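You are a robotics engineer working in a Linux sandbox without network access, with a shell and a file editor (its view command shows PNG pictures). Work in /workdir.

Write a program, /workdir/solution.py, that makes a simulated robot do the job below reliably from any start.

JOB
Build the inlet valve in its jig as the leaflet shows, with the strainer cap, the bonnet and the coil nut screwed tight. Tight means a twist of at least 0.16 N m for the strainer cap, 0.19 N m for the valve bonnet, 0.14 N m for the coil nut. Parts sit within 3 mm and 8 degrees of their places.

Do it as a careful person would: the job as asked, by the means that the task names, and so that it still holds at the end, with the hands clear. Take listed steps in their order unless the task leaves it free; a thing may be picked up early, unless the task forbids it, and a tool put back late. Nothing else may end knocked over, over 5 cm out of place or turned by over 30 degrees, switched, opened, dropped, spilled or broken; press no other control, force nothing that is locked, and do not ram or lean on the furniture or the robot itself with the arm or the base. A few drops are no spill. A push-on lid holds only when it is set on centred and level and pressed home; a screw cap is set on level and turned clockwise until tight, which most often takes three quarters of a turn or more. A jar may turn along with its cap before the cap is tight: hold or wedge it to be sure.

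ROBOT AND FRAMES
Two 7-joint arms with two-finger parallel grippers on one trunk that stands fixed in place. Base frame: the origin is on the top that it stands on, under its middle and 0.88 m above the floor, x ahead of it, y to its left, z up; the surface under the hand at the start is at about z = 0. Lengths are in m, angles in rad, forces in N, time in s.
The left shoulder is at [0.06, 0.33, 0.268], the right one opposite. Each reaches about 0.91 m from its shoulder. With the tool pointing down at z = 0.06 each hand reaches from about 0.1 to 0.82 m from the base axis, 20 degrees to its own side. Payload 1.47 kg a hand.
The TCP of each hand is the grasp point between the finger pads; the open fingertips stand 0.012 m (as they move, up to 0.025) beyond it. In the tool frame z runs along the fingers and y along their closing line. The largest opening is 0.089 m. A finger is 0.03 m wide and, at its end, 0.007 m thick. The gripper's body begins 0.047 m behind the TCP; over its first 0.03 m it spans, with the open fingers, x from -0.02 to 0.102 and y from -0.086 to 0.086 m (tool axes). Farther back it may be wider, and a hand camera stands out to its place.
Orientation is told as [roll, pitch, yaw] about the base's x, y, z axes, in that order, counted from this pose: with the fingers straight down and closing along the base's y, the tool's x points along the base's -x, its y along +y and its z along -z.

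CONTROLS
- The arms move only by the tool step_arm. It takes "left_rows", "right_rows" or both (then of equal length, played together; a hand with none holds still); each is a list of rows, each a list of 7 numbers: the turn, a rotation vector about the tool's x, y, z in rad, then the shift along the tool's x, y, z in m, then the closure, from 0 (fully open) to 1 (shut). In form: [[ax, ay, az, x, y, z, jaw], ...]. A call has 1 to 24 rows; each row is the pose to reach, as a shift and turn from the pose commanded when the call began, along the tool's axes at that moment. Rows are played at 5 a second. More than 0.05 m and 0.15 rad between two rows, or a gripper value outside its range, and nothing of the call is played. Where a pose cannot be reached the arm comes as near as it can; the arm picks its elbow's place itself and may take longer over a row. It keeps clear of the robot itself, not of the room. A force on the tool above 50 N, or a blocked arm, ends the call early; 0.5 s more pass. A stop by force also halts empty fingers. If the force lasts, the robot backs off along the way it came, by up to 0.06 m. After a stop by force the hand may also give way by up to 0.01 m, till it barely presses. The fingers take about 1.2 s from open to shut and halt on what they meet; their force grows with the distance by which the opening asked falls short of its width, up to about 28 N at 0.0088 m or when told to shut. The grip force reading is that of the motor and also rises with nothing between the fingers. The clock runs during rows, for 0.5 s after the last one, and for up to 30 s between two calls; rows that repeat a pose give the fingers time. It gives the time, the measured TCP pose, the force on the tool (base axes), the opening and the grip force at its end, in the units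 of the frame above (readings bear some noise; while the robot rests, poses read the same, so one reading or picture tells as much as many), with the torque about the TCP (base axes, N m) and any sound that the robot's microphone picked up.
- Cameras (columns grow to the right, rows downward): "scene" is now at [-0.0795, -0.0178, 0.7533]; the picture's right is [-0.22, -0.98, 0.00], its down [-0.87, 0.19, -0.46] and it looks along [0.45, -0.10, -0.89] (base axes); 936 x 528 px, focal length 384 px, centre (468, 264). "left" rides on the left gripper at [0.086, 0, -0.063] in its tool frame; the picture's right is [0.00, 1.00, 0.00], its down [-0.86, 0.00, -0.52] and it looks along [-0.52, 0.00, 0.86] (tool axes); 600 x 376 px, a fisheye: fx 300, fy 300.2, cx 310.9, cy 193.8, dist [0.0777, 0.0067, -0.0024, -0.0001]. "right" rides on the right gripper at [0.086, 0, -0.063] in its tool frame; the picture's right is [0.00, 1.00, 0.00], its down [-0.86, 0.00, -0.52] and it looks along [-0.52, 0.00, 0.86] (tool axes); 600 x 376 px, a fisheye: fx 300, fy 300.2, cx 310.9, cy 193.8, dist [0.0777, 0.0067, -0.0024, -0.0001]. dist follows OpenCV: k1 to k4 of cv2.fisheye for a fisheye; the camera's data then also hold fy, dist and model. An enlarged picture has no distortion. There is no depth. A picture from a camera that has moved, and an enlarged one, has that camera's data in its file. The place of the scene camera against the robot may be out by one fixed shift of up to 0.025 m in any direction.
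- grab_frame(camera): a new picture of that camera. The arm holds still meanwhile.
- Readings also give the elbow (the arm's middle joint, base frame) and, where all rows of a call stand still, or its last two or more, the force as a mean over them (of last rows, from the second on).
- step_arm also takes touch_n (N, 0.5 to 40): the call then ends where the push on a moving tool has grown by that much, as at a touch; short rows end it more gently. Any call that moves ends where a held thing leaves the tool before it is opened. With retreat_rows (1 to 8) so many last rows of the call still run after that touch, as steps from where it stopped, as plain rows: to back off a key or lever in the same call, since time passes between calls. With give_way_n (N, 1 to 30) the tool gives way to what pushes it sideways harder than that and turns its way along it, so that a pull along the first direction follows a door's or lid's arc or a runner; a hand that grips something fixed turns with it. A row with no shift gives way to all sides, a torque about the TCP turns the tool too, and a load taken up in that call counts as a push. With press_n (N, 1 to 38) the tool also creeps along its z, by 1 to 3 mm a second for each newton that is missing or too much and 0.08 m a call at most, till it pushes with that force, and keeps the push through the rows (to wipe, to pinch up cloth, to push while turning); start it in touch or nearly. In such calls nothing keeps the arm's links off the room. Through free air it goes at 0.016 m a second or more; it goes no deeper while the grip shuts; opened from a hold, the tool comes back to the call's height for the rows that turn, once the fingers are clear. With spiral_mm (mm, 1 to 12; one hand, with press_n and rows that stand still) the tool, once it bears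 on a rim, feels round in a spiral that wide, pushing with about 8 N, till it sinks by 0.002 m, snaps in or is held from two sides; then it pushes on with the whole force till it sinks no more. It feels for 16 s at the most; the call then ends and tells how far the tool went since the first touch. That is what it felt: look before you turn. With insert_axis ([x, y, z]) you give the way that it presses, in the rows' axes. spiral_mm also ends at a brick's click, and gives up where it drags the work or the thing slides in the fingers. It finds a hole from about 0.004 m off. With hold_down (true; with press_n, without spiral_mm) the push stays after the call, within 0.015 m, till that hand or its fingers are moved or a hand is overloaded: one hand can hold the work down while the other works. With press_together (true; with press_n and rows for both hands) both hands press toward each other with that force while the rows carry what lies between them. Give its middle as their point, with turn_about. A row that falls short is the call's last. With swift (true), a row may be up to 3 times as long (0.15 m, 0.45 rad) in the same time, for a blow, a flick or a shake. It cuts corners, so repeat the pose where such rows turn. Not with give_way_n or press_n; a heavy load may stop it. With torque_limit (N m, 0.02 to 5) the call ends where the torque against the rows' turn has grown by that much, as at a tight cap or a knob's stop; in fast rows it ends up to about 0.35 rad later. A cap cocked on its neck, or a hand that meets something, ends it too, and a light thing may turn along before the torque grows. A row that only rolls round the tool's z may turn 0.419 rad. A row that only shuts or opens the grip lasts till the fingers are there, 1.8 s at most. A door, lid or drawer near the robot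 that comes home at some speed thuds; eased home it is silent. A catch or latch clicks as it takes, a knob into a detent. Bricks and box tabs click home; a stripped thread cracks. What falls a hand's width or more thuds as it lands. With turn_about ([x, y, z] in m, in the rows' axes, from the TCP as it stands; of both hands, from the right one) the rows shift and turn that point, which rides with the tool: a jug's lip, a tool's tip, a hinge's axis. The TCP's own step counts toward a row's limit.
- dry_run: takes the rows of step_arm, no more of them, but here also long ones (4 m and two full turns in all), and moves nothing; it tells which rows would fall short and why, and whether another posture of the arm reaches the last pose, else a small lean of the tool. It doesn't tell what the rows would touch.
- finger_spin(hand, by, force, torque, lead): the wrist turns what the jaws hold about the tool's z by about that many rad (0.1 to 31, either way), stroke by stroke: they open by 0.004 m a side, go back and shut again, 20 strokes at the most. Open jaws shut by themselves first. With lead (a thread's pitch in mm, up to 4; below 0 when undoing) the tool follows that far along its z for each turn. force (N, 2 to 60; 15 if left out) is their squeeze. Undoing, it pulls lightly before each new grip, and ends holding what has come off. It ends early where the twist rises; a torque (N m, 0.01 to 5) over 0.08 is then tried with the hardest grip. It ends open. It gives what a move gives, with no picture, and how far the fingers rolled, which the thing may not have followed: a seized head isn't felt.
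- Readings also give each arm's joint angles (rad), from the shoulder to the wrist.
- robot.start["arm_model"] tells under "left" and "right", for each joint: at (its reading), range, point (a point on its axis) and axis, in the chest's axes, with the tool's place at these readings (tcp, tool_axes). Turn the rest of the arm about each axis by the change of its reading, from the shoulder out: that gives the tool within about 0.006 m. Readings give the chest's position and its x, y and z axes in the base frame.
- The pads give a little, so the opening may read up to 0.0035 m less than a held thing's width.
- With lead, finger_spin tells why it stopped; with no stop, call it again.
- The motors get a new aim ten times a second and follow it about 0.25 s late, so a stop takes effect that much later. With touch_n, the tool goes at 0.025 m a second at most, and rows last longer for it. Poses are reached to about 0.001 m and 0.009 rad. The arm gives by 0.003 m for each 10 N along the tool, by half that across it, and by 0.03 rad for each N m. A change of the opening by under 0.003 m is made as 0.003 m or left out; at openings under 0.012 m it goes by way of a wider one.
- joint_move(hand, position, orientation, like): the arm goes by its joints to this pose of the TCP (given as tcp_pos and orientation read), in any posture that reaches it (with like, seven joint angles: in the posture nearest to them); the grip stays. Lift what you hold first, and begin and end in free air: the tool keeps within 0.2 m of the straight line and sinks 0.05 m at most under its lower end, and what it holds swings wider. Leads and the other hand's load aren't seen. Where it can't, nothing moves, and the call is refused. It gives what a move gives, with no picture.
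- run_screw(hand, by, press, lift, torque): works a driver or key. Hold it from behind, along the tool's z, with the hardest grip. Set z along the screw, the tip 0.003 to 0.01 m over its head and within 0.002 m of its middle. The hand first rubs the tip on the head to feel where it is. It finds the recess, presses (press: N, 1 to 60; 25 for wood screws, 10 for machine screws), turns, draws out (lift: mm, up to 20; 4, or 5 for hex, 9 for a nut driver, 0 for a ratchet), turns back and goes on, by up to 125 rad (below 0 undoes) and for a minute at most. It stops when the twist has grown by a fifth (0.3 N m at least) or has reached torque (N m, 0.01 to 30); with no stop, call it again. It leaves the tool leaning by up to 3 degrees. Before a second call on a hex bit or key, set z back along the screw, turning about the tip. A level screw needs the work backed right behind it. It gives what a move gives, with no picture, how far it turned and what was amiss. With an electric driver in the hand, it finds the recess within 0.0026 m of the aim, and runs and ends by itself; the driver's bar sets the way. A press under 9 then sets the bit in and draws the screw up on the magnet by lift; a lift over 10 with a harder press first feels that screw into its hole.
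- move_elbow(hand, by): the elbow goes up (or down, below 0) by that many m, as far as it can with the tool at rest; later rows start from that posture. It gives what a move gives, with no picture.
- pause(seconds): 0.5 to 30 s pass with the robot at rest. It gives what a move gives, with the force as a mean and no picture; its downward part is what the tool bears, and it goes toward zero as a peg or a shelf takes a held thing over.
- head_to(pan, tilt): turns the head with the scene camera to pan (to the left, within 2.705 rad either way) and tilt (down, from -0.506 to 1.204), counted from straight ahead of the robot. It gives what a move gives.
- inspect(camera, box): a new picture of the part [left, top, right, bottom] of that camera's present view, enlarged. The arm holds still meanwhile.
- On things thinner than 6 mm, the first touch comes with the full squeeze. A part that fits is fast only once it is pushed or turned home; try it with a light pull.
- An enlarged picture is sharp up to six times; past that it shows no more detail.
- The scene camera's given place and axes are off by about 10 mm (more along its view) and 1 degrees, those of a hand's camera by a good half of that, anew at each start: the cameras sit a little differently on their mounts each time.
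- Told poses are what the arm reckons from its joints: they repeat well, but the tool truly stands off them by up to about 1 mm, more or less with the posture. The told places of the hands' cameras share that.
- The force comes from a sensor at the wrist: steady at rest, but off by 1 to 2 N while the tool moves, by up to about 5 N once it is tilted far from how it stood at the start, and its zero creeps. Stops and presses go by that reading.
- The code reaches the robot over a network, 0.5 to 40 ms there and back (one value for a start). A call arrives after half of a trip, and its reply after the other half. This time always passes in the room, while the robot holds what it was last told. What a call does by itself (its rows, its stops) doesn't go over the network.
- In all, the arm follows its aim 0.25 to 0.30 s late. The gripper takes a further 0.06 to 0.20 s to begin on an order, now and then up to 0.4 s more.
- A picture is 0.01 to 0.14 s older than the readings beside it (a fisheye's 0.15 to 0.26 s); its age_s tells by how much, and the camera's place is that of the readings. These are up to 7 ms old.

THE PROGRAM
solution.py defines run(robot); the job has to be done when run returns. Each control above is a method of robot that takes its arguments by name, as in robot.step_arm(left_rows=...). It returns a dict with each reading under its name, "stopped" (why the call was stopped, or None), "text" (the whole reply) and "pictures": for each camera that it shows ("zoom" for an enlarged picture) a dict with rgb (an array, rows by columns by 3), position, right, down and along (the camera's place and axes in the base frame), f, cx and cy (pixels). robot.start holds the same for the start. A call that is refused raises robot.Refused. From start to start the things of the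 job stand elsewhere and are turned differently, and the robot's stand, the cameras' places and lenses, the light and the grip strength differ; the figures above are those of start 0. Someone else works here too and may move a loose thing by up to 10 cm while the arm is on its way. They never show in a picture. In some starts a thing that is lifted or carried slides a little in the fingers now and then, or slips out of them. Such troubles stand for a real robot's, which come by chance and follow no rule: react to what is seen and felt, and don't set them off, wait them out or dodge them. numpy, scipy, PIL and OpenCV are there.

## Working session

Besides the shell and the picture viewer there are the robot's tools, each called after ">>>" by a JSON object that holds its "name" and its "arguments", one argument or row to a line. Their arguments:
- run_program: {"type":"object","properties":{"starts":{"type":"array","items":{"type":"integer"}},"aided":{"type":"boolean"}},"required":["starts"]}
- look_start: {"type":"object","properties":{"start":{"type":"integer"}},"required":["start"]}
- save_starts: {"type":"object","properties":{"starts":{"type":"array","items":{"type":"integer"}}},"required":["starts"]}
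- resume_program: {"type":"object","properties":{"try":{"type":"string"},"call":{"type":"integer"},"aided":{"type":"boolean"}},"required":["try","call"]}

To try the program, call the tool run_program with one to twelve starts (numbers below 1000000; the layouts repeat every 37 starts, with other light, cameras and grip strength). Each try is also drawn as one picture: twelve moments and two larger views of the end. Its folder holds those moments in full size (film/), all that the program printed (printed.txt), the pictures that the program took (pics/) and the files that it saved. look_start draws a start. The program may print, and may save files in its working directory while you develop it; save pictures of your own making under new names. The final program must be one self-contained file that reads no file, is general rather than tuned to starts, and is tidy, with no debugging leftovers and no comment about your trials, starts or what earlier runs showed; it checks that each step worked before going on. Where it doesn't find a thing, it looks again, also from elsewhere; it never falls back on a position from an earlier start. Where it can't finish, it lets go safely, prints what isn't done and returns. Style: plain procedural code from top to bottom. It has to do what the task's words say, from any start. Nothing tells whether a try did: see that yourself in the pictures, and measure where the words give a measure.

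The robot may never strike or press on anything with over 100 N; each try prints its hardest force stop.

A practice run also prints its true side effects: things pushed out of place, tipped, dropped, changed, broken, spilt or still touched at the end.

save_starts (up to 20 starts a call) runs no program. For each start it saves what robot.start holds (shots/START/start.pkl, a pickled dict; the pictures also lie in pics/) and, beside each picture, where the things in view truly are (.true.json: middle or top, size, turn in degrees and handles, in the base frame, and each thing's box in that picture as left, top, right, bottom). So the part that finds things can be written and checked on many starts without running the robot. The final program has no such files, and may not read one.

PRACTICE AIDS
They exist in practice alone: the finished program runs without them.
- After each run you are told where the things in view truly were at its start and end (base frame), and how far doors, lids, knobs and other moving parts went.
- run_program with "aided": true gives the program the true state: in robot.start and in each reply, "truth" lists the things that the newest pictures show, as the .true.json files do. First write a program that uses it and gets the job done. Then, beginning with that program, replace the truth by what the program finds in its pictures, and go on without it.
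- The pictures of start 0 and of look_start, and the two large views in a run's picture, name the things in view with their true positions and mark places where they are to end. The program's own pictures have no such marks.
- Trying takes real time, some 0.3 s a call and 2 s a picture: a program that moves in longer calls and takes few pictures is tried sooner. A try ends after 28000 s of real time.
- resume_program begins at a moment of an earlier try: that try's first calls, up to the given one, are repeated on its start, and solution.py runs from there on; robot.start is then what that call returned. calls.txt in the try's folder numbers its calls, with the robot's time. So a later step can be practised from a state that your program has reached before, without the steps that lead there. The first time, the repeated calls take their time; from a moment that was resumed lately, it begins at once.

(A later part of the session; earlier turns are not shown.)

```bash
cd /workdir && cat src/40_arm.py src/50_sight.py src/52_fit.py
```

```text
# ---------------------------------------------------------------- arms

TOOL_DOWN = np.diag([-1.0, 1.0, -1.0])
WIDEST = 0.0888
COMPASS = np.arange(16) * 22.5 * DEG
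# Joint angles to start from: the elbow up, the elbow to either side, and the wrist turned over.
STYLES = np.array([(0, -0.2, 0, 2.2, 0, 1.0, 0),
                   (0.6, 0.4, -0.6, 2.3, 0.3, 0.8, 0), (-0.6, 0.4, 0.6, 2.3, -0.3, 0.8, 0),
                   (1.2, 0.6, -1.2, 2.4, 0.7, 0.8, 0), (-1.2, 0.6, 1.2, 2.4, -0.7, 0.8, 0),
                   (0.7, -0.3, -0.7, 2.6, 2.8, -0.8, 0), (-0.7, -0.3, 0.7, 2.6, -2.8, -0.8, 0)])
PARKING = {"left": (0.33, 0.36, 0.40), "right": (0.40, -0.27, 0.57)}


def other_hand(hand):
    return HANDS[1 - HANDS.index(hand)]


def order(control, **arguments):
    """Calls a control of the robot and keeps its readings."""
    reply = getattr(cell.robot, control)(**arguments)
    if "left_tcp_pos" in reply:
        cell.reading = reply
    return reply


def tool(hand):
    """The measured pose of a hand."""
    axes = Rotation.from_euler("xyz", cell.reading[hand + "_orientation"]).as_matrix()
    return frame(cell.reading[hand + "_tcp_pos"], axes @ TOOL_DOWN)


def joints(hand):
    return np.array(cell.reading[hand + "_joint angles"])


def opening(hand):
    return cell.reading[hand + "_grip_width"]


def pointing_down(place, yaw, pitch=0.0):
    """Tool poses with the fingers down; pitch leans them towards the camera's side."""
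    lean = turn(np.multiply.outer(pitch, [0, 1, 0]))
    return frame(place, spin(yaw)[..., :3, :3] @ TOOL_DOWN @ lean)


def chain(hand, angles):
    """The tool pose and the joints' points and axes for sets of joint angles."""
    model = cell.robot.start["arm_model"][hand]
    pose = frame(np.broadcast_to(cell.robot.start["chest position"], angles.shape[:-1] + (3,)))
    axes, points = unit(np.array(model["axis"])), np.array(model["point"])
    turns = turn((angles - model["at"])[..., None] * axes)
    steps = frame(points - (turns @ points[..., None])[..., 0], turns)
    poses = []
    for joint in range(7):
        poses.append(pose)
        pose = pose @ steps[..., joint, :, :]
    poses = np.stack(poses, -3)
    return (pose @ frame(model["tcp"], np.array(model["tool_axes"]).T),
            (poses[..., :3, :3] @ points[..., None])[..., 0] + poses[..., :3, 3],
            (poses[..., :3, :3] @ axes[..., None])[..., 0])


def solve(hand, poses, angles):
    """Joint angles near the given ones that reach the poses, and which of them do."""
    low, high = np.array(cell.robot.start["arm_model"][hand]["range"]).T
    for _ in range(25):
        pose, points, axes = chain(hand, angles)
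        twist = turn_vector(poses[..., :3, :3] @ np.swapaxes(pose[..., :3, :3], -1, -2))
        error = np.concatenate([poses[..., :3, 3] - pose[..., :3, 3], 0.3 * twist], -1)
        slopes = np.concatenate([np.cross(axes, pose[..., None, :3, 3] - points), 0.3 * axes], -1)
        normal = slopes @ np.swapaxes(slopes, -1, -2) + 2e-5 * np.eye(7)
        step = np.linalg.solve(normal, slopes @ error[..., None])[..., 0]
        largest = np.abs(step).max(-1, keepdims=True)
        angles = np.clip(angles + step / np.maximum(1, largest / 0.4), low + 0.08, high - 0.08)
        if largest.max() < 1e-3:
            break
    return angles, (length(error) < 1 * MM) & (angles[..., 3] > 0.6)


def postures(hand, poses, style=STYLES[0]):
    """Joint angles of a style for tool poses, and which of them reach."""
    model = cell.robot.start["arm_model"][hand]
    wrist = poses[..., :3, 3] - 0.25 * poses[..., :3, 2] - model["point"][0]
    angles = np.zeros(wrist.shape[:-1] + (7,)) + style
    angles[..., 0] += np.sign(model["axis"][0][2]) * np.arctan2(wrist[..., 1], wrist[..., 0])
    pose, _, axes = chain(hand, angles)
    level = along(UP, -poses[..., :3, 2])[..., :3, :3] @ pose[..., :3, 0:1]
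    sine = (np.cross(level[..., 0], poses[..., :3, 0]) * poses[..., :3, 2]).sum(-1)
    roll = np.arctan2(sine, (level[..., 0] * poses[..., :3, 0]).sum(-1))
    angles[..., 6] = roll * np.sign((axes[..., 6, :] * pose[..., :3, 2]).sum(-1))
    return solve(hand, poses, angles)


def arm_gaps(hand, angles, solids, balls):
    """Distances to each solid from a hand that is covered by the given balls, and from its forearm."""
    pose, points, axes = chain(hand, angles)
    return np.concatenate([gaps(carry_balls(pose, balls), np.vstack([solids, column_solids(hand)])),
                           gaps(link_balls(points, axes), solids)], -1)


def moving_balls(hand):
    """Balls that cover a hand as it is now, and what it holds, for moves through free air."""
    balls = padded_hand(opening(hand))
    if cell.held and cell.held.hand == hand:
        balls = np.r_[balls, carry_balls(cell.held.pose, part_balls(PARTS[cell.held.name])) + [0, 0, 0, 4 * MM]]
    return balls


def route(hand, goal, solids):
    """Postures to pass on a clear way to a goal posture, or None."""
    start, balls = joints(hand), moving_balls(hand)
    low, high = np.array(cell.robot.start["arm_model"][hand]["range"]).T
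    least = np.minimum(arm_gaps(hand, np.array([start, goal]), solids, balls).min(0), 0.03)
    least = np.minimum(least - 1 * MM, 0.7 * least)

    def clear(one, two):
        count = int((np.abs(two - one) * [1, 1, 1, 1, 0.7, 0.7, 0.3]).sum() / 0.04) + 2
        way = np.linspace(one, two, count)
        return all((arm_gaps(hand, part, solids, balls) > least).all()
                   for part in (way[count // 2::count], way[::5], way))

    if clear(start, goal):
        return [goal]
    chance = np.random.default_rng(0)
    ahead, behind = [[start]], [[goal]]
    for attempt in range(400):
        spread = (0.15 + attempt / 250) * np.array([0.6, 1, 0.5, 1, 0.5, 0.8, 1.5])
        via = start + chance.uniform() * (goal - start) + chance.normal(0, spread)
        via = np.clip(via, low + 0.1, high - 0.1)
        pose = chain(hand, via)[0]
        if pose[2, 2] > -0.2 or (arm_gaps(hand, via, solids, balls) < 20 * MM).any():
            continue
        found = []
        for ways in (ahead, behind):
            nearest = sorted(ways[1:], key=lambda way: length(way[-1] - via))
            way = next((way for way in ways[:1] + nearest[:2] if clear(way[-1], via)), None)
            if way:
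                ways.append(way + [via])
            found.append(way)
        if all(found):
            return found[0][1:] + [via] + found[1][::-1]
    return None


def travel(hand, pose, angles):
    """Moves an arm by its joints, round the obstacles, to a pose in a posture; tells whether it got there."""
    way = route(hand, angles, airspace(hand))
    for via in way or []:
        start = joints(hand)
        count = int(np.abs(via - start)[:6].max() / 0.8) + 1
        for step in np.linspace(start, via, count + 1)[1:]:
            aim = pose if np.allclose(step, angles) else chain(hand, step)[0]
            try:
                reply = order("joint_move", hand=hand, position=aim[:3, 3].tolist(), like=step.tolist(),
                              orientation=Rotation.from_matrix(aim[:3, :3] @ TOOL_DOWN).as_euler("xyz").tolist())
            except cell.robot.Refused:
                return False
            cell.aim[hand] = aim
            if reply["stopped"]:
                cell.aim[hand] = tool(hand)
                raise Trouble(reply["stopped"])
    return way is not None


def go_to_best(hand, poses, costs):
    """Takes a hand to the cheapest of the poses that it has room at; gives its number, or None."""
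    angles, reached = postures(hand, poses)
    room = arm_gaps(hand, angles, airspace(hand), moving_balls(hand)).min(-1)
    costs = costs + 0.03 * length(angles - joints(hand)) + 10 * (0.025 - room).clip(0)
    for best in [index for index in costs.argsort() if reached[index] and room[index] > 6 * MM][:4]:
        if travel(hand, poses[best], angles[best]):
            return best
    return None


def ease_away(hand):
    """Takes an arm that stands close to something straight away from it."""
    angles, solids, balls = joints(hand), airspace(hand), moving_balls(hand)
    for _ in range(20):
        room = arm_gaps(hand, angles + 0.01 * np.eye(8, 7, -1), solids, balls)
        if room[0].min() > 0.035:
            break
        crowding = np.exp(-room / 0.008).sum(-1)
        angles = angles + 0.015 * unit(crowding[0] - crowding[1:])
    if length(angles - joints(hand)) > 0.02:
        travel(hand, chain(hand, angles)[0], angles)


def park(hand):
    """Takes a hand up and out of the other one's way."""
    poses = pointing_down(PARKING[hand], COMPASS, 0.3)
    if length(tool(hand)[:3, 3] - PARKING[hand]) > 0.01 and go_to_best(hand, poses, 0) is None:
        raise Trouble(f"the {hand} arm can't get out of the way")
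    cell.parked[hand] = joints(hand)


def take_turn(hand):
    """Makes this the hand that works; the other one waits aside."""
    park(other_hand(hand))
    cell.hand = hand


def play(hand, poses, **options):
    """Plays poses as rows of one call; gives the reason if it was stopped."""
    steps = inverse(cell.aim[hand]) @ poses
    rows = np.c_[turn_vector(steps[:, :3, :3]), steps[:, :3, 3], np.full(len(steps), cell.closure[hand])]
    reply = order("step_arm", **{hand + "_rows": rows.tolist()}, **options)
    cell.aim[hand] = poses[-1]
    if reply["stopped"] or "press_n" in options or length(tool(hand)[:3, 3] - poses[-1, :3, 3]) > 3 * MM:
        cell.aim[hand] = tool(hand)
    return reply["stopped"]


def glide(hand, goal, pace=0.025, **options):
    """Moves a hand straight to a pose by so many metres a row; gives the reason if it was stopped."""
    step = inverse(cell.aim[hand]) @ goal
    count = int(max(length(step[:3, 3]) / pace, length(turn_vector(step[:3, :3])) / 0.13)) + 1
    way = between(cell.aim[hand], goal, np.r_[np.arange(1, count + 1) / count, 1])
    for first in range(0, len(way), 24):
        stopped = play(hand, way[first:first + 24], **options)
        if stopped:
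            return stopped
    return None


def set_fingers(hand, width):
    """Drives the fingers to an opening and waits for them."""
    cell.closure[hand] = float(np.clip(1 - width / 0.089, 0, 1))
    play(hand, np.array([cell.aim[hand]] * 3))



# ---------------------------------------------------------------- pictures

CAMERA = frame([0.086, 0, -0.063], turn([0, -0.5411, 0]) @ turn(90 * DEG * UP))  # in tool axes


def fisheye_pixels(lens, points):
    """Pixels of points, given in the axes of a hand camera."""
    off_axis = length(points[..., :2]) + 1e-9
    angle = np.arctan2(off_axis, points[..., 2])
    bent = angle * np.polyval(np.r_[lens["dist"][::-1], 1], angle ** 2)
    return points[..., :2] * (bent / off_axis)[..., None] * [lens["f"], lens["fy"]] + [lens["cx"], lens["cy"]]


def photograph(hand, target, radius):
    """An enlarged picture of the ball around a place, from a hand at rest."""
    lens = cell.robot.start["pictures"][hand]
    local = carry(inverse(tool(hand) @ cell.mount[hand]), target[None])[0]
    half = np.clip(lens["f"] * radius / length(local), 40, 180)
    middle = fisheye_pixels(lens, local).clip(half, np.array(lens["rgb"].shape[1::-1]) - 1 - half)
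    box = np.r_[middle - half, middle + half].round().astype(int).tolist()
    picture = order("inspect", camera=hand, box=box)["pictures"]["zoom"]
    return SimpleNamespace(hand=hand, tool=tool(hand), rgb=picture["rgb"], focal=picture["f"],
                           centre=np.array([picture["cx"], picture["cy"]]), target=target, range=length(local),
                           screens=[])


def look_at(hand, target, radius, distance, side=UP, seen_from=()):
    """A picture of a place from as near the given side and distance as there is room, unlike the views already had."""
    grid = np.meshgrid(COMPASS, [-0.3, 0, 0.27, 0.54, 0.8], distance + np.array([0, 0.02, 0.07]))
    yaws, pitches, distances = (values.ravel() for values in grid)
    poses = pointing_down((0, 0, 0), yaws, pitches)
    cameras = poses @ cell.mount[hand]
    sides = -cameras[:, :3, 2]
    poses = frame(target + distances[:, None] * sides - cameras[:, :3, 3]) @ poses
    costs = length(sides - unit(side)) + 0.3 * (pitches > 0.6) + 8 * (distances - distance)
    for earlier in seen_from:
        costs = costs + 3 * (0.7 - length(sides - unit(earlier - target))).clip(0)
    lines = target + sides[:, None] * np.geomspace(0.008, distance, 25)[:, None]
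    solids = obstacles(hand)
    beside = gaps(dots(target[None]), solids)
    hidden = ((beside.clip(max=0.01) - gaps(dots(lines), solids)) * (beside > 0)).max(-1).clip(0)
    if go_to_best(hand, poses, costs + 100 * hidden) is None:
        return None
    if cell.closure[hand] > 0.01 and gaps(carry_balls(tool(hand), padded_hand(WIDEST)), solids).min() > 0:
        set_fingers(hand, WIDEST)
    else:
        order("pause", seconds=0.5)
    return photograph(hand, target, radius)


def tones(rgb):
    """Logarithms of red/green, blue/green and brightness."""
    red, green, blue = np.moveaxis(np.log(np.float32(rgb) + 15), -1, 0)
    return np.stack([red - green, blue - green, green], -1)


def study(shot, pixel):
    """Maps of the edges and finishes in a picture, at so many metres a pixel."""
    side = min(round(len(shot.rgb) * shot.range / shot.focal / pixel), len(shot.rgb))
    scale = side / len(shot.rgb)
    rgb = cv2.resize(np.float32(shot.rgb), (side, side), interpolation=cv2.INTER_AREA)
    levels = cv2.GaussianBlur(np.log(rgb + 25), (0, 0), 0.7)
    across, down = cv2.Sobel(levels, -1, 1, 0, scale=1 / 8), cv2.Sobel(levels, -1, 0, 1, scale=1 / 8)
    tensor = np.dstack([across ** 2 - down ** 2, 2 * across * down, across ** 2 + down ** 2])
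    tensor = tensor.reshape(side, side, 3, 3).sum(-1)
    grain = max(6 * np.median(tensor[..., 2]), 0.03 ** 2)
    soft = cv2.GaussianBlur(tensor, (0, 0), 0.7)
    colour = tones(rgb) - cell.wood[shot.hand]
    maps = [soft[..., 0] / (soft[..., 2] + grain), soft[..., 1] / (soft[..., 2] + grain)]
    maps += [1 / (1 + ((((colour - mean) / spread) ** 2).sum(-1) / 4) ** 2) for mean, spread in FINISHES.values()]
    busy = cv2.GaussianBlur(soft[..., 2] / (soft[..., 2] + grain), (0, 0), 1.5)
    maps[2 + list(FINISHES).index("steel")] *= (2 * busy).clip(0, 1)  # plain grey is the bench
    return SimpleNamespace(pose=shot.tool @ cell.mount[shot.hand], screens=shot.screens, tensor=tensor,
                           focal=shot.focal * scale, centre=(shot.centre + 0.5) * scale - 0.5,
                           pixel=shot.range / shot.focal / scale, grain=grain, maps=np.float32(maps),
                           foreign=(length(colour[..., :2]) / 0.08 - 1).clip(0, 1))


def project(view, points):
    local = (points - view.pose[:3, 3]) @ view.pose[:3, :3]
    return view.centre + view.focal * local[..., :2] / local[..., 2:]


def rays(view, pixels):
    """Directions from the camera through pixels."""
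    local = np.concatenate([(pixels - view.centre) / view.focal, np.ones(pixels.shape[:-1] + (1,))], -1)
    return unit(local @ view.pose[:3, :3].T)


def in_frame(view, pixels):
    return ((pixels > 1) & (pixels < len(view.tensor) - 2)).all(-1)


def sample(image, pixels):
    flat = np.float32(pixels).reshape(-1, 2)
    padded = np.r_[flat, np.zeros((-len(flat) % 1024, 2), np.float32)].reshape(-1, 1024, 2)
    values = cv2.remap(image, padded, None, cv2.INTER_LINEAR).reshape(-1, *image.shape[2:])
    return values[:len(flat)].reshape(pixels.shape[:-1] + image.shape[2:])


def traced(view, points, ways):
    """Pixels of edge points, the normals there, and how far each piece of edge is foreshortened."""
    pixels = project(view, points)
    step = project(view, points + 0.1 * MM * ways) - pixels
    squarely = length(np.cross(ways, unit(points - view.pose[:3, 3])))
    return pixels, unit(step)[..., ::-1] * [-1, 1], squarely


def doubled(normals):
    """Cosine and sine of twice the normals' angle, which is how the edge maps tell directions."""
    return np.stack([normals[..., 0] ** 2 - normals[..., 1] ** 2, 2 * normals[..., 0] * normals[..., 1]], -1)


def nearest_edges(view, pixels, normals, gate):
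    """How far along its normal each point is from a likely edge of its direction, and how clear that is."""
    steps = np.arange(-np.ceil(gate) - 2, np.ceil(gate) + 2.1)
    tensor = sample(view.tensor, pixels[..., None, :] + steps[:, None] * normals[..., None, :])
    aligned = (tensor[..., :2] * doubled(normals)[..., None, :]).sum(-1)
    power = np.log((aligned + tensor[..., 2]).clip(1e-9))
    before, here, after = power[..., :-2], power[..., 1:-1], power[..., 2:]
    offsets = steps[1:-1] + (0.5 * (before - after) / np.minimum(before - 2 * here + after, -1e-6)).clip(-1, 1)
    clarity = (aligned / (tensor[..., 2] + view.grain))[..., 1:-1].clip(0) * ((here >= before) & (here > after))
    clarity = clarity * np.exp(-(offsets / gate) ** 2)
    best = clarity.argmax(-1)[..., None]
    return np.take_along_axis(offsets, best, -1)[..., 0], np.take_along_axis(clarity, best, -1)[..., 0]


# ---------------------------------------------------------------- fitting outlines

COLOUR_WEIGHT = 0.4  # against edges
FIXED = 1e-6  # the leeway of what is known


def match_maps(part, poses, view, reach):
    """How well each pose matches a view when its picture is shifted by so many pixels at most."""
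    points, ways, seen = outline(part, poses, view)
    pixels, normals, squarely = traced(view, points, ways)
    edges = doubled(normals) * shares(seen * squarely)[..., None]
    skin, facing = surface(part, poses, view)
    layers = np.r_[np.repeat([0, 1], points.shape[1]), 2 + part.skin[:, 5].astype(int)]
    pixels = np.concatenate([pixels, pixels, project(view, skin)], 1)
    weights = np.float32(np.c_[edges[..., 0], edges[..., 1], COLOUR_WEIGHT * shares(facing)] * in_frame(view, pixels))
    padded = np.pad(view.maps, ((0, 0), (reach, reach), (reach, reach)))
    windows = np.lib.stride_tricks.sliding_window_view(padded, (2 * reach + 1, 2 * reach + 1), (1, 2))
    return np.array([np.tensordot(weight[used], windows[layers[used], spots[used, 1], spots[used, 0]], 1)
                     for spots, weight, used in zip(pixels.round().astype(int), weights, weights != 0)])


def slide(part, poses, views, reach):
    """Each pose slid over the bench, by so many pixels at most, to where it matches the views best."""
    steps = np.arange(-reach, reach + 1) * views[0].pixel
    shifts = np.stack(np.meshgrid(steps, steps, 0), -1).reshape(-1, 3)
    shifts = shifts[length(shifts[:, :2]) <= steps[-1]]
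    middle, matches = poses[:, :3, 3].mean(0), 0
    for view in views:
        moves = (project(view, middle + shifts) - project(view, middle)).round().astype(int)
        most = np.abs(moves).max()
        matches = matches + match_maps(part, poses, view, most)[:, moves[:, 1] + most, moves[:, 0] + most]
    return frame(shifts[matches.argmax(1)]) @ poses, matches.max(1) / len(views)


def shares(weights):
    return weights / (weights.sum(-1, keepdims=True) + 1e-9)


def refine(part, poses, views, leeway, gates=(2.5, 2, 1.5, 1.5), anchors=None):
    """Poses drawn to the edges in the views; leeway is how freely they shift and turn from their anchors."""
    anchors = poses if anchors is None else anchors
    for gate in gates:
        places, axes = poses[:, :3, 3], poses[:, :3, :3]
        back = np.c_[anchors[:, :3, 3] - places, turn_vector(anchors[:, :3, :3] @ np.swapaxes(axes, 1, 2))]
        normal, pull = np.diag(1 / leeway ** 2), back / leeway ** 2
        for view in views:
            points, ways, seen = outline(part, poses, view)
            pixels, normals, squarely = traced(view, points, ways)
            offsets, clarity = nearest_edges(view, pixels, normals, gate)
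            planes = np.concatenate([view.focal * normals, ((view.centre - pixels) * normals).sum(-1)[..., None]], -1)
            planes = planes @ view.pose[:3, :3].T / ((points - view.pose[:3, 3]) @ view.pose[:3, 2:3])
            slopes = np.concatenate([planes, np.cross(points - places[:, None], planes)], -1)
            weighted = np.swapaxes(slopes * (clarity * seen * squarely * in_frame(view, pixels))[..., None], 1, 2)
            normal, pull = normal + weighted @ slopes, pull + (weighted @ offsets[..., None])[..., 0]
        step = np.linalg.solve(normal, pull[..., None])[..., 0]
        poses = frame(places + step[:, :3], turn(step[:, 3:]) @ axes)
    return poses


def likeness(part, poses, view):
    """For each pose, the share of its edges and the share of its colours that the view bears out."""
    points, ways, seen = outline(part, poses, view)
    pixels, normals, squarely = traced(view, points, ways)
    clarity = nearest_edges(view, pixels, normals, 1.5)[1]
    skin, facing = surface(part, poses, view)
    spots = project(view, skin)
    columns, rows = np.moveaxis(spots.round().astype(int).clip(0, len(view.tensor) - 1), -1, 0)
    colours = view.maps[2 + part.skin[:, 5].astype(int), rows, columns]
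    return ((clarity * shares(seen * squarely) * in_frame(view, pixels)).sum(-1),
            (colours * shares(facing) * in_frame(view, spots)).sum(-1))


def leeway(shift, swing):
    return np.r_[np.broadcast_to(shift, 3), np.broadcast_to(swing, 3)]
```

```bash
cd /workdir && cat src/55_bench.py src/60_search.py exp/lib.py rep.py resume.py; python3 build.py exp/lib.py
```

```text
# ---------------------------------------------------------------- finding the bench and the cameras' mounts

VALVE = frame([-0.035, 0.006, 0.0295])  # midway between the middles of the ports, from the board's middle
CALIBRATION_VIEWS = [(31, 180, 0.3), (31, 90, 0.17), (0, 0, 0.2), (31, 0, 0.18), (48, -45, 0.26), (31, -90, 0.17)]
PORTS = {"large port": frame([0, -0.034, 0]), "small port": frame([0, 0.034, 0])}


def fit_sheet(thing, shot, place, slack):
    """The pose on the bench of the board or the leaflet, looked for around a place, and how well it fits."""
    poses = np.concatenate([frame(place + lift * UP) @ spin(np.arange(-30, 31, 2) * DEG) for lift in (-slack, 0, slack)])
    poses, matches = slide(thing, poses, [study(shot, 4 * MM)], 48)
    poses = poses[np.argsort(-matches)[:6]]
    for pixel in (4 * MM, 2 * MM):
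        view = study(shot, pixel)
        poses = refine(thing, poses, [view], leeway([0.02, 0.02, 0.7 * slack], [FIXED, FIXED, 0.1]))
    edges, colours = likeness(thing, poses, view)
    best = (edges + colours).argmax()
    return raised(poses[best], -poses[best, 2, 3]), edges[best]


def find_sheet(name, thing, place, distance, side):
    """Looks for the board or the leaflet, if need be from several places; gives its pose and the picture."""
    for aside in (0, -0.1, 0.1, -0.2, 0.2):
        target = place + [0, aside, 0]
        shot = look_at("left", target, 0.75 * distance, distance, side)
        if shot:
            pose, fit = fit_sheet(thing, shot, target, 15 * MM)
            if fit > 0.6:
                return pose, shot
    raise Trouble(f"the {name} isn't in sight")


def fit_mount(hand, shots):
    """Works out where a hand's camera sits, and where the valve is, from pictures of the empty ports."""
    def ports(guess):
        return cell.board @ VALVE @ frame([*guess[6:8], 0]) @ spin(guess[8]) @ np.array(list(PORTS.values()))

    def necks(poses):
        return carry(poses, PARTS["large port"].half * UP[None])[:, 0]

    def misses(guess):
        for shot, view in zip(shots, views):
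            view.pose = shot.tool @ CAMERA @ nudge(guess[:6])
        errors = [project(view, necks(ports(guess))) - pixels for view, pixels in zip(views, sightings)]
        return np.ravel(errors) * pixel / MM

    guess = np.zeros(9)
    for pixel, reaches, depths in ((1.2 * MM, (32, 8), np.arange(-24, 25, 8)), (0.6 * MM, (7, 7), [-3, 0, 3]),
                                   (0.3 * MM, (3, 3), [0]), (0.3 * MM, (2, 2), [0])):
        cell.mount[hand] = CAMERA @ nudge(guess[:6])
        views, sightings = [study(shot, pixel) for shot in shots], []
        for view in views:
            found, drift = [], np.zeros(3)
            for name, pose, reach in zip(PORTS, ports(guess), reaches):
                poses = frame(drift + np.outer(depths, view.pose[:3, 2]) * MM) @ pose
                poses, matches = slide(PARTS[name], poses, [view], reach)
                found.append(refine(PARTS[name], poses[[matches.argmax()]], [view], leeway(5 * pixel, 0.5 * DEG))[0])
                drift = found[-1][:3, 3] - pose[:3, 3]
            sightings.append(project(view, necks(np.array(found))))
        guess = least_squares(misses, guess, x_scale=MM, loss="soft_l1", f_scale=0.5 * pixel / MM).x
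    cell.mount[hand] = CAMERA @ nudge(guess[:6])
    cell.poses.update(zip(PORTS, ports(guess)))
    return misses(guess).std() * MM


def calibrate(hand):
    """Measures a hand's camera against the valve, from all round."""
    take_turn(hand)
    target = carry(cell.board @ VALVE, PARTS["large port"].half * UP[None])[0]
    for swing in (0, 45, -30):
        shots = [look_at(hand, target, 0.075, distance, polar(np.sin(lean * DEG), (heading + swing) * DEG, np.cos(lean * DEG)))
                 for lean, heading, distance in CALIBRATION_VIEWS]
        shots = [shot for shot in shots if shot]
        if len(shots) > 4:
            cell.wood[hand] = np.median([tones(shot.rgb[::8, ::8]) for shot in shots], (0, 1, 2))
            if fit_mount(hand, shots) < 0.6 * MM:
                return
        cell.mount[hand] = CAMERA
    raise Trouble(f"the {hand} camera doesn't make out the valve's ports")


def find_bench():
    """Finds the board, the leaflet and the valve, and where the hand cameras sit."""
    cell.board, overview = find_sheet("kit board", BOARD, np.array([0.3, -0.1, BOARD_TOP]), 0.55, UP)
    park("left")
    ease_away("right")
    take_turn("left")
    cell.leaflet, behind = find_sheet("leaflet", LEAFLET, cell.board[:3, 3] + [0.21, 0, 0], 0.48, UP - [0.4, 0, 0])
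    calibrate("left")
    cell.board = fit_sheet(BOARD, overview, cell.board[:3, 3] + BOARD_TOP * UP, 1 * MM)[0]
    cell.leaflet = fit_sheet(LEAFLET, behind, cell.leaflet[:3, 3], 1 * MM)[0]
    calibrate("right")


# ---------------------------------------------------------------- finding the parts

TILES = [(-0.095, -0.175, 0), (0.095, -0.175, 0), (0.095, 0, 0), (0.095, 0.175, 0), (-0.095, 0.175, 0), (-0.095, 0, 0)]
BOARD_LABEL = (-0.136, -0.123, -0.06, 0.06, 0, 0.012)
PLAINEST_FIRST = ("coil nut", "valve diaphragm", "valve bonnet", "solenoid coil", "strainer cap", "mesh strainer",
                  "valve plunger", "plunger spring")


def ring_of_axes(tilts, step):
    """Directions at the given tilts, about a step apart."""
    return np.array([polar(np.sin(lean), yaw, np.cos(lean)) for lean in tilts
                     for yaw in np.linspace(0, 2 * np.pi, int(2 * np.pi * np.sin(lean) / step) + 1, endpoint=False)])


def ground(places):
    """The height of the board or the bench at places."""
    local = carry(inverse(cell.board), np.reshape(places, (-1, 3))).reshape(np.shape(places))
    return BOARD_TOP * (np.abs(local[..., :2]) < BOARD_HALF).all(-1)


def depth_below(part, poses):
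    """How far the lowest point of a part is below its middle."""
    lean = tilt(poses)[..., None]
    return (part.corners[:, 0] * np.sin(lean) - part.corners[:, 1] * np.cos(lean)).max(-1)


def scored(part, poses, views):
    """How well the views bear out each pose."""
    return np.mean([likeness(part, poses, view) for view in views], 0).T @ [1, COLOUR_WEIGHT]


def turned_to_marks(part, pose, views):
    """The pose turned about its axis, and if need be over, to where the part's marks are seen."""
    marks = SimpleNamespace(**{**vars(part), "edges": part.edges[-part.marks:], "flanks": part.flanks[:0]})
    poses = pose @ frame(axes=turn([[0, 0, 0], [np.pi, 0, 0]]))[:, None] @ spin(np.arange(0, 360, 3) * DEG)
    poses = poses.reshape(-1, 4, 4)
    return poses[(scored(marks, poses, views) + 0.05 * poses[:, 2, 2]).argmax()]


def unlikely(part, poses, leaning):
    """A penalty for poses that reach into the board or the bench, or that lean on nothing."""
    room = gaps(carry_balls(poses, part_balls(part)), [span_block(cell.board, span) for span in FIXTURES[:2]])
    misfit = np.abs(room).sum(-1) if leaning else np.abs(room.min(-1))
    return 0.05 * leaning + 0.05 * (misfit / MM - 1.5).clip(0, 6)


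def fit_loose(part, shots, place, reach):
    """Poses in which a part may rest or lean near a place, fitted to pictures, and their scores; the best first."""
    coarse, middling, fine = ([study(shot, pixel) for shot in shots]
                              for pixel in (part.pixel, part.size / 30, part.size / 50))
    floors = np.unique(ground(place + polar(part.size + reach / 2, COMPASS, 0)))
    kinds = [(ring_of_axes([lean], 10 * DEG), floor, False) for lean in np.r_[0, part.rests] for floor in floors]
    if len(floors) > 1:
        kinds.append((ring_of_axes(np.arange(15, 170, 15) * DEG, 15 * DEG), 0, True))
    found, scores = [], []
    for axes, floor, leaning in kinds:
        freedom = leeway(2 * MM, 5 * DEG) if leaning else leeway([5 * MM, 5 * MM, FIXED], [FIXED, FIXED, 5 * DEG])
        poses = along(place * [1, 1, 0], axes)
        poses = raised(poses, floor + depth_below(part, poses))
        poses, matches = slide(part, poses, coarse, int(reach / coarse[0].pixel))
        poses = poses[np.argsort(-matches)[:8]]
        poses = np.r_[refine(part, poses, coarse, freedom), slide(part, poses, middling, 6)[0]]
        if part.marks:
            poses = turned_to_marks(part, poses[scored(part, poses, middling).argmax()], middling)[None]
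        for views in (middling, fine):
            poses = refine(part, poses, views, freedom)
        found += list(poses)
        scores += list(scored(part, poses, fine) - unlikely(part, poses, leaning))
    ranks = np.argsort(scores)[::-1]
    return np.array(found)[ranks], np.array(scores)[ranks]


def clutter(name):
    """What stands on the board and the bench besides a part."""
    solids = room_solids()[2:] + [rod(-UP, UP, 0.06)] + column_solids("left") + column_solids("right")
    return solids + [solid for other, pose in cell.poses.items() if other != name for solid in part_solids(other, pose)]


def likely_places(part, shot, solids):
    """Places in a picture that have a part's colours and edges of all directions, and how much so."""
    view = study(shot, max(part.radius / 12, 0.6 * MM))
    eye, side = view.pose[:3, 3], len(view.tensor)

    def places(pixels, height):
        ways = rays(view, pixels)
        return eye + ways * (height - eye[2]) / ways[..., 2:]

    grid = places(np.stack(np.meshgrid(*[(np.arange(80) + 0.5) * side / 80] * 2), -1), BOARD_TOP)[..., None, :]
    lines = dots(grid + unit(eye - grid) * np.r_[0, np.geomspace(0.008, 0.25, 10)][:, None])
    weight = np.where(gaps(lines, [span_block(cell.board, BOARD_LABEL)])[..., 0] > 2 * MM, 1, 0.4)
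    weight = cv2.resize(np.float32(weight * (gaps(lines, solids).min(-1) > 3 * MM)), (side, side))
    for finger in carry(shot.tool, finger_balls(WIDEST)[:, :3] * [1.2, 1, 1]).reshape(2, -1, 3):
        hull = cv2.convexHull(np.int32(project(view, finger)))
        cv2.polylines(cv2.fillConvexPoly(weight, hull, 0), [hull], True, 0, side // 30)
    colour = view.maps[2 + np.unique(part.skin[:, 5]).astype(int)].max(0) * view.foreign
    layers = np.dstack([*view.maps[:2], np.hypot(*view.maps[:2]), colour]) * weight[..., None]
    blur = cv2.GaussianBlur(layers, (0, 0), 0.7 * part.radius / view.pixel, borderType=cv2.BORDER_CONSTANT)
    interest = (blur[..., 2] - 0.7 * np.hypot(blur[..., 0], blur[..., 1])) * blur[..., 3]
    pixels = np.argwhere((interest == cv2.dilate(interest, np.ones((25, 25)))) & (interest > 0.02))
    return zip(interest[tuple(pixels.T)], places(pixels[:, ::-1], BOARD_TOP + 0.5 * part.size))


def spot(name, tiles):
    """Places of what looks like a part in pictures of the bench: clear cases as they come, then doubtful ones."""
    part, solids, suspects, doubtful = PARTS[name], clutter(name), [], []
    for _, place in sorted((row for tile in tiles for row in likely_places(part, tile, solids)), key=lambda row: -row[0]):
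        if len(suspects) < 9 and all(length(place - other) > 1.2 * part.size for other in suspects):
            suspects.append(place)
            tile = min(tiles, key=lambda tile: length(tile.target - place))
            poses, scores = fit_loose(part, [tile], place, 0.8 * part.size + 5 * MM)
            if scores[0] > 0.75:
                yield poses[0, :3, 3]
            elif scores[0] > 0.45:
                doubtful.append((scores[0], poses[0, :3, 3]))
    yield from [place for _, place in sorted(doubtful, key=lambda row: -row[0])[:4]]


def survey(sweep):
    """Pictures that cover the board and the bench around it; each sweep is from another side."""
    side = UP + polar(0.4 * (sweep > 0), 2.1 * sweep, 0)
    places = carry(cell.board, np.array(TILES) * (1 + 0.1 * sweep))
    tiles = [look_at(cell.hand, place, 0.135, 0.36, side) for place in places]
    return [tile for tile in tiles if tile]


def look_round(place, radius, count):
    """Close pictures of a place from different sides, one at a time."""
    eyes = []
    for _ in range(count):
        for hand in (cell.hand, other_hand(cell.hand))[:1 if eyes else 2]:
            take_turn(hand)
            aside = (tool(hand) @ cell.mount[hand])[:3, 3] - place
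            shot = look_at(hand, place, radius, 0.17, polar(0.5, np.arctan2(aside[1], aside[0]), 0.86), eyes)
            if shot:
                eyes.append((shot.tool @ cell.mount[hand])[:3, 3])
                yield shot
                break


def measure(name, place):
    """Measures how a part lies near a place; tells whether it is there."""
    part, shots, scores = PARTS[name], [], [0]
    cell.poses.pop(name, None)
    for shot in look_round(place, 1.5 * part.size + 0.015, 3):
        shots.append(shot)
        poses, scores = fit_loose(part, shots, place, 0.6 * part.size + 0.01)
        if scores[0] < 0.55:
            break
    if scores[0] > 0.68:
        cell.poses[name] = poses[0]
    return name in cell.poses


def find(name, tiles=None):
    """Finds a loose part: where it was last seen, or else anywhere on the bench."""
    if name in cell.poses and measure(name, cell.poses[name][:3, 3]):
        return
    for sweep in range(4):
        if any(measure(name, place) for place in spot(name, tiles or survey(sweep))):
            return
        tiles = None
    raise Trouble(f"the {name} isn't in sight")
import pickle, time, base64, zlib, traceback
SHOTS=[]; TT={}; TAG=['']; CK={}
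np.set_printoptions(suppress=True,linewidth=170,precision=4)
LOG=[]
def say(*a): LOG.append(f"[{cell.reading['t']:6.1f}] "+' '.join(map(str,a)))
_print=print
def print(*a): say('PRINT',*a); _print(*a)
def desc(P): return f"({P[0,3]*1e3:.1f},{P[1,3]*1e3:.1f},{P[2,3]*1e3:.1f}) tilt {tilt(P)/DEG:.1f} az {np.arctan2(P[1,2],P[0,2])/DEG:.0f}"
def pitch_of(T): return np.arctan2(T[2,0],-T[2,2])/DEG
_photo=photograph
def photograph(hand,target,radius):
    s=_photo(hand,target,radius)
    SHOTS.append(SimpleNamespace(**{**vars(s),'rgb':cv2.imencode('.jpg',s.rgb,[1,97,cv2.IMWRITE_JPEG_SAMPLING_FACTOR,cv2.IMWRITE_JPEG_SAMPLING_FACTOR_444])[1],'views':{},'tag':TAG[0],'target':np.array(target),'width':opening(hand),
        't':cell.reading['t'],'held':cell.held and SimpleNamespace(**vars(cell.held)),'poses':dict(cell.poses),'fitted':list(cell.fitted),'truth':dict(TT)}))
    return s
_order=order
def order(control,**k):
    try: r=_order(control,**k)
    except cell.robot.Refused as e: say('    REFUSED',control,str(e)[:200]); raise
    tr=r.get('truth') or []
    for t in (tr['things'] if isinstance(tr,dict) else tr): TT[t['name']]=t
    odd=[x for x in r if x not in KEYS and not any(w in x for w in('mean force','joints allow','times; it has','stopped in row'))]
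    h=k.get('hand') or ('left' if 'left_rows' in k else 'right' if 'right_rows' in k else cell.hand)
    st=r.get('stopped')
    if st or odd or control=='finger_spin' or 'press_n' in k:
        say('   ',control,{a:b for a,b in k.items() if 'rows' not in a and a not in('like','position','orientation','hand')},'->',st and st.replace("the force on the tool changed by as much as was asked; the commanded pose now lies on the row's line, as far along as the tool got",'TOUCH'),{x:r[x] for x in odd if x not in str(st)} or '','xyz',(tool(h)[:3,3]*1e3).round(1),'F',r.get(h+'_contact_force'),'T',r.get(h+'_wrist_torque'),'w %.1f'%(opening(h)*1e3))
    if VERBOSE and control in VERBOSE: say(r['text'])
    return r
VERBOSE=[]
KEYS={'stopped','text','t','chest position','chest axes','head pan, tilt','pictures','arm_model','truth'}|{h+'_'+k for h in HANDS for k in('tcp_pos','orientation','contact_force','wrist_torque','grip_width','gripper_force','joint angles','elbow')}
def wrap(fn,before=None,after=None):
    f=globals()[fn]
    def g(*a,**k):
        if before: before(*a,**k)
        r=f(*a,**k)
        if after: after(r,*a,**k)
        return r
    globals()[fn]=g
def checkpoint(name):
    st={k:v for k,v in vars(cell).items() if k!='robot'}
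    st['reading']={k:v for k,v in cell.reading.items() if k not in('pictures','text')}
    s=cell.robot.start
    start={'arm_model':s['arm_model'],'chest position':s['chest position'],'pictures':{h:{**s['pictures'][h],'rgb':np.zeros(s['pictures'][h]['rgb'].shape[:2]+(0,))} for h in HANDS}}
    CK[name+'@%.1f'%cell.reading['t']]=pickle.dumps((st,start))
def save():
    open('log.txt','w').write('\n'.join(LOG)+'\n')
    pickle.dump(SHOTS,open('shots.pkl','wb')); pickle.dump(TT,open('truth.pkl','wb')); pickle.dump(CK,open('ck.pkl','wb'))
    pickle.dump((cell.board,cell.leaflet,cell.mount,cell.wood,cell.poses),open('cal.pkl','wb'))
def tagged(t): TAG[0]=t
def err(name):
    if name in TT and name in cell.poses: return 'truth '+str(np.array(TT[name]['centre'])*1e3)+' tilt '+str(TT[name]['tilt'])
    return ''
wrap('find_bench',lambda: tagged('bench'))
wrap('survey',lambda s: (tagged('tile'),say('survey',s)))
wrap('measure',lambda n,p: tagged('m:'+n),lambda r,n,p: say('measure',n,desc(cell.poses[n]) if r else ('NOT at',p),err(n)))
wrap('fit',lambda n: (CUR.__setitem__(0,n),checkpoint(n),say('=====',n)))
wrap('pick',lambda m: (tagged('p:'+m.name),say('pick',m.hand,m.name,'pitch %.0f w %.1f cost %.2f'%(pitch_of(m.grasp),m.width*1e3,m.cost),m.posture.round(1))),lambda r,m: say('  picked w %.1f grip %.1f'%(opening(m.hand)*1e3,cell.reading[m.hand+'_gripper_force']),'held',cell.held.pose[:3,3]*1e3,'F',cell.reading[m.hand+'_contact_force']))
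wrap('set_down',lambda l,n: (tagged('s:'+cell.held.name),say('set_down',desc(n))))
wrap('release',lambda: say('  release pitch %.0f'%pitch_of(tool(cell.hand)),desc(tool(cell.hand)@cell.held.pose)))
wrap('is_seated',lambda n: tagged('c:'+n))
def seatsay(r,n,shots):
    d=inverse(seat(n))@r[0]
    say('  seated? d',(r[0][:3,3]-seat(n)[:3,3]).round(4)*1e3,'tilt %.1f yaw %.1f score %.2f'%(tilt(d)/DEG,np.arctan2(d[1,0],d[0,0])/DEG,r[1]),err(n),TT.get(n,{}).get('yaw'))
wrap('fit_seated',None,seatsay)
def heldsay(r,shot,held):
    d=r[1][:3,3]-r[0][:3,3]; a=turn_vector(r[1][:3,:3]@held.pose[:3,:3].T)[1]/DEG
    say('  in hand dx %.1f dz %.1f swing %.1f score %.2f %.2f'%(d[0]*1e3,d[2]*1e3,a,r[2],r[3]),'SLID' if r[3]>r[2]+0.12 else '')
wrap('fit_held',None,heldsay)
wrap('insert',lambda n: (checkpoint('insert '+n),tagged('i:'+n)))
wrap('lower',None,lambda r,*a,**k: say('  lowered, above goal by %.1f'%(r*1e3)))
wrap('screw_on',lambda n: checkpoint('screw '+n))
wrap('recover',lambda: checkpoint('recover '+CUR[0]))
CUR=['']
_sight=sight
def sight(name,shot,*a):
    P=cell.poses[name]; r=_sight(name,shot,*a)
    say('  sight',name,r,'moved',(cell.poses[name]-P)[:3,3]*1e3,err(name)); return r
class Proxy:
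    def __init__(s,robot,start): s._r=robot; s.start={**robot.start,**start}
    def __getattr__(s,k): return getattr(s._r,k)
def restore(robot):
    st,start=pickle.loads(zlib.decompress(base64.b64decode(RESUME[1])))
    vars(cell).update(st); cell.robot=Proxy(robot,start)
RESUME=None
_run=run
def run(robot):
    t0=time.time()
    try:
        if RESUME: restore(robot); resumed(RESUME[0])
        else: _run(robot)
    except Exception: say(traceback.format_exc()); _print('EXC',traceback.format_exc().strip().split('\n')[-1])
    finally:
        save(); print('real',round(time.time()-t0),'cpu',round(time.process_time()),'MB',__import__('resource').getrusage(0).ru_maxrss//1024)
def resumed(key):
    name=key.split('@')[0]; names=list(STEPS)
    if name not in STEPS:
        what,name=name.split(' ',1)
        first=names.index(name); CUR[0]=name
        if what=='recover': recover(); find(name)
        else:
            if what=='insert': insert(name)
            screw_on(name) if STEPS[name][3] else release()
            is_seated(name); cell.fitted.append(name); first+=1
    else: first=names.index(name)
    for name in names[first:]: fit(name)
    for hand in HANDS: park(hand)
"""python3 rep.py RUNPREFIX [seat|spin|hand|trouble N M]"""
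import sys,glob,re
pre,what=sys.argv[1:3]
for f in sorted(glob.glob(f'runs/{pre}*/log.txt')):
    L=open(f).read().split('\n'); tag=f.split('/')[1][9:]
    if what=='seat':
        print(tag,*[re.sub(r'\s+',' ',re.search(r'd \[(.*?)\] tilt (\S+) yaw (\S+) score (\S+)',l).expand(r'[\1] \2 \4|')) for l in L if 'seated?' in l])
    if what=='spin':
        print(tag,*[ (('T' if 'rose to' in l else 'x' if '-> None' not in l else '.')+re.search(r"rolled': (\S+?)[,}]",l).group(1)) for l in L if 'finger_spin' in l])
    if what=='low':
        print(tag,*[l.split()[-1] for l in L if 'lowered' in l])
    if what=='hand':
        print(tag,*[l[9:].replace('in hand','').strip()+'|' for l in L if 'in hand' in l and (float(l.split('score')[1].split()[1])-float(l.split('score')[1].split()[0])>0.06)])
    if what=='trouble':
        a,b=map(int,sys.argv[3:5]); last=-9
        for i,l in enumerate(L):
            if 'PRINT' in l and 'real' not in l:
                if i-last>b: print('--',tag)
                for k in range(max(i-a,last+b+1),min(i+b+1,len(L))): print(re.sub(r' +',' ',L[k]).replace('; the commanded pose is now the measured one','')[:210])
                last=i
"""python3 resume.py RUN 'key prefix' [extra files]: builds solution.py that resumes there; prints the call number."""
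import sys,pickle,zlib,base64,subprocess
run,key=sys.argv[1:3]
CK=pickle.load(open(f'/workdir/runs/{run}/ck.pkl','rb'))
ks=[k for k in CK if k.startswith(key)]
if not ks: print(list(CK)); sys.exit()
k=ks[0]; t=float(k.split('@')[1])
calls=[l.split() for l in open(f'/workdir/runs/{run}/calls.txt')]
c=[l for l in calls if len(l)>2 and abs(float(l[1])-t)<0.16]
subprocess.run(['python3','/workdir/build.py','exp/lib.py',*sys.argv[3:]])
open('/workdir/solution.py','a').write(f"\nRESUME=({k!r},{base64.b64encode(zlib.compress(CK[k]))!r})\n")
print(k,c)
```

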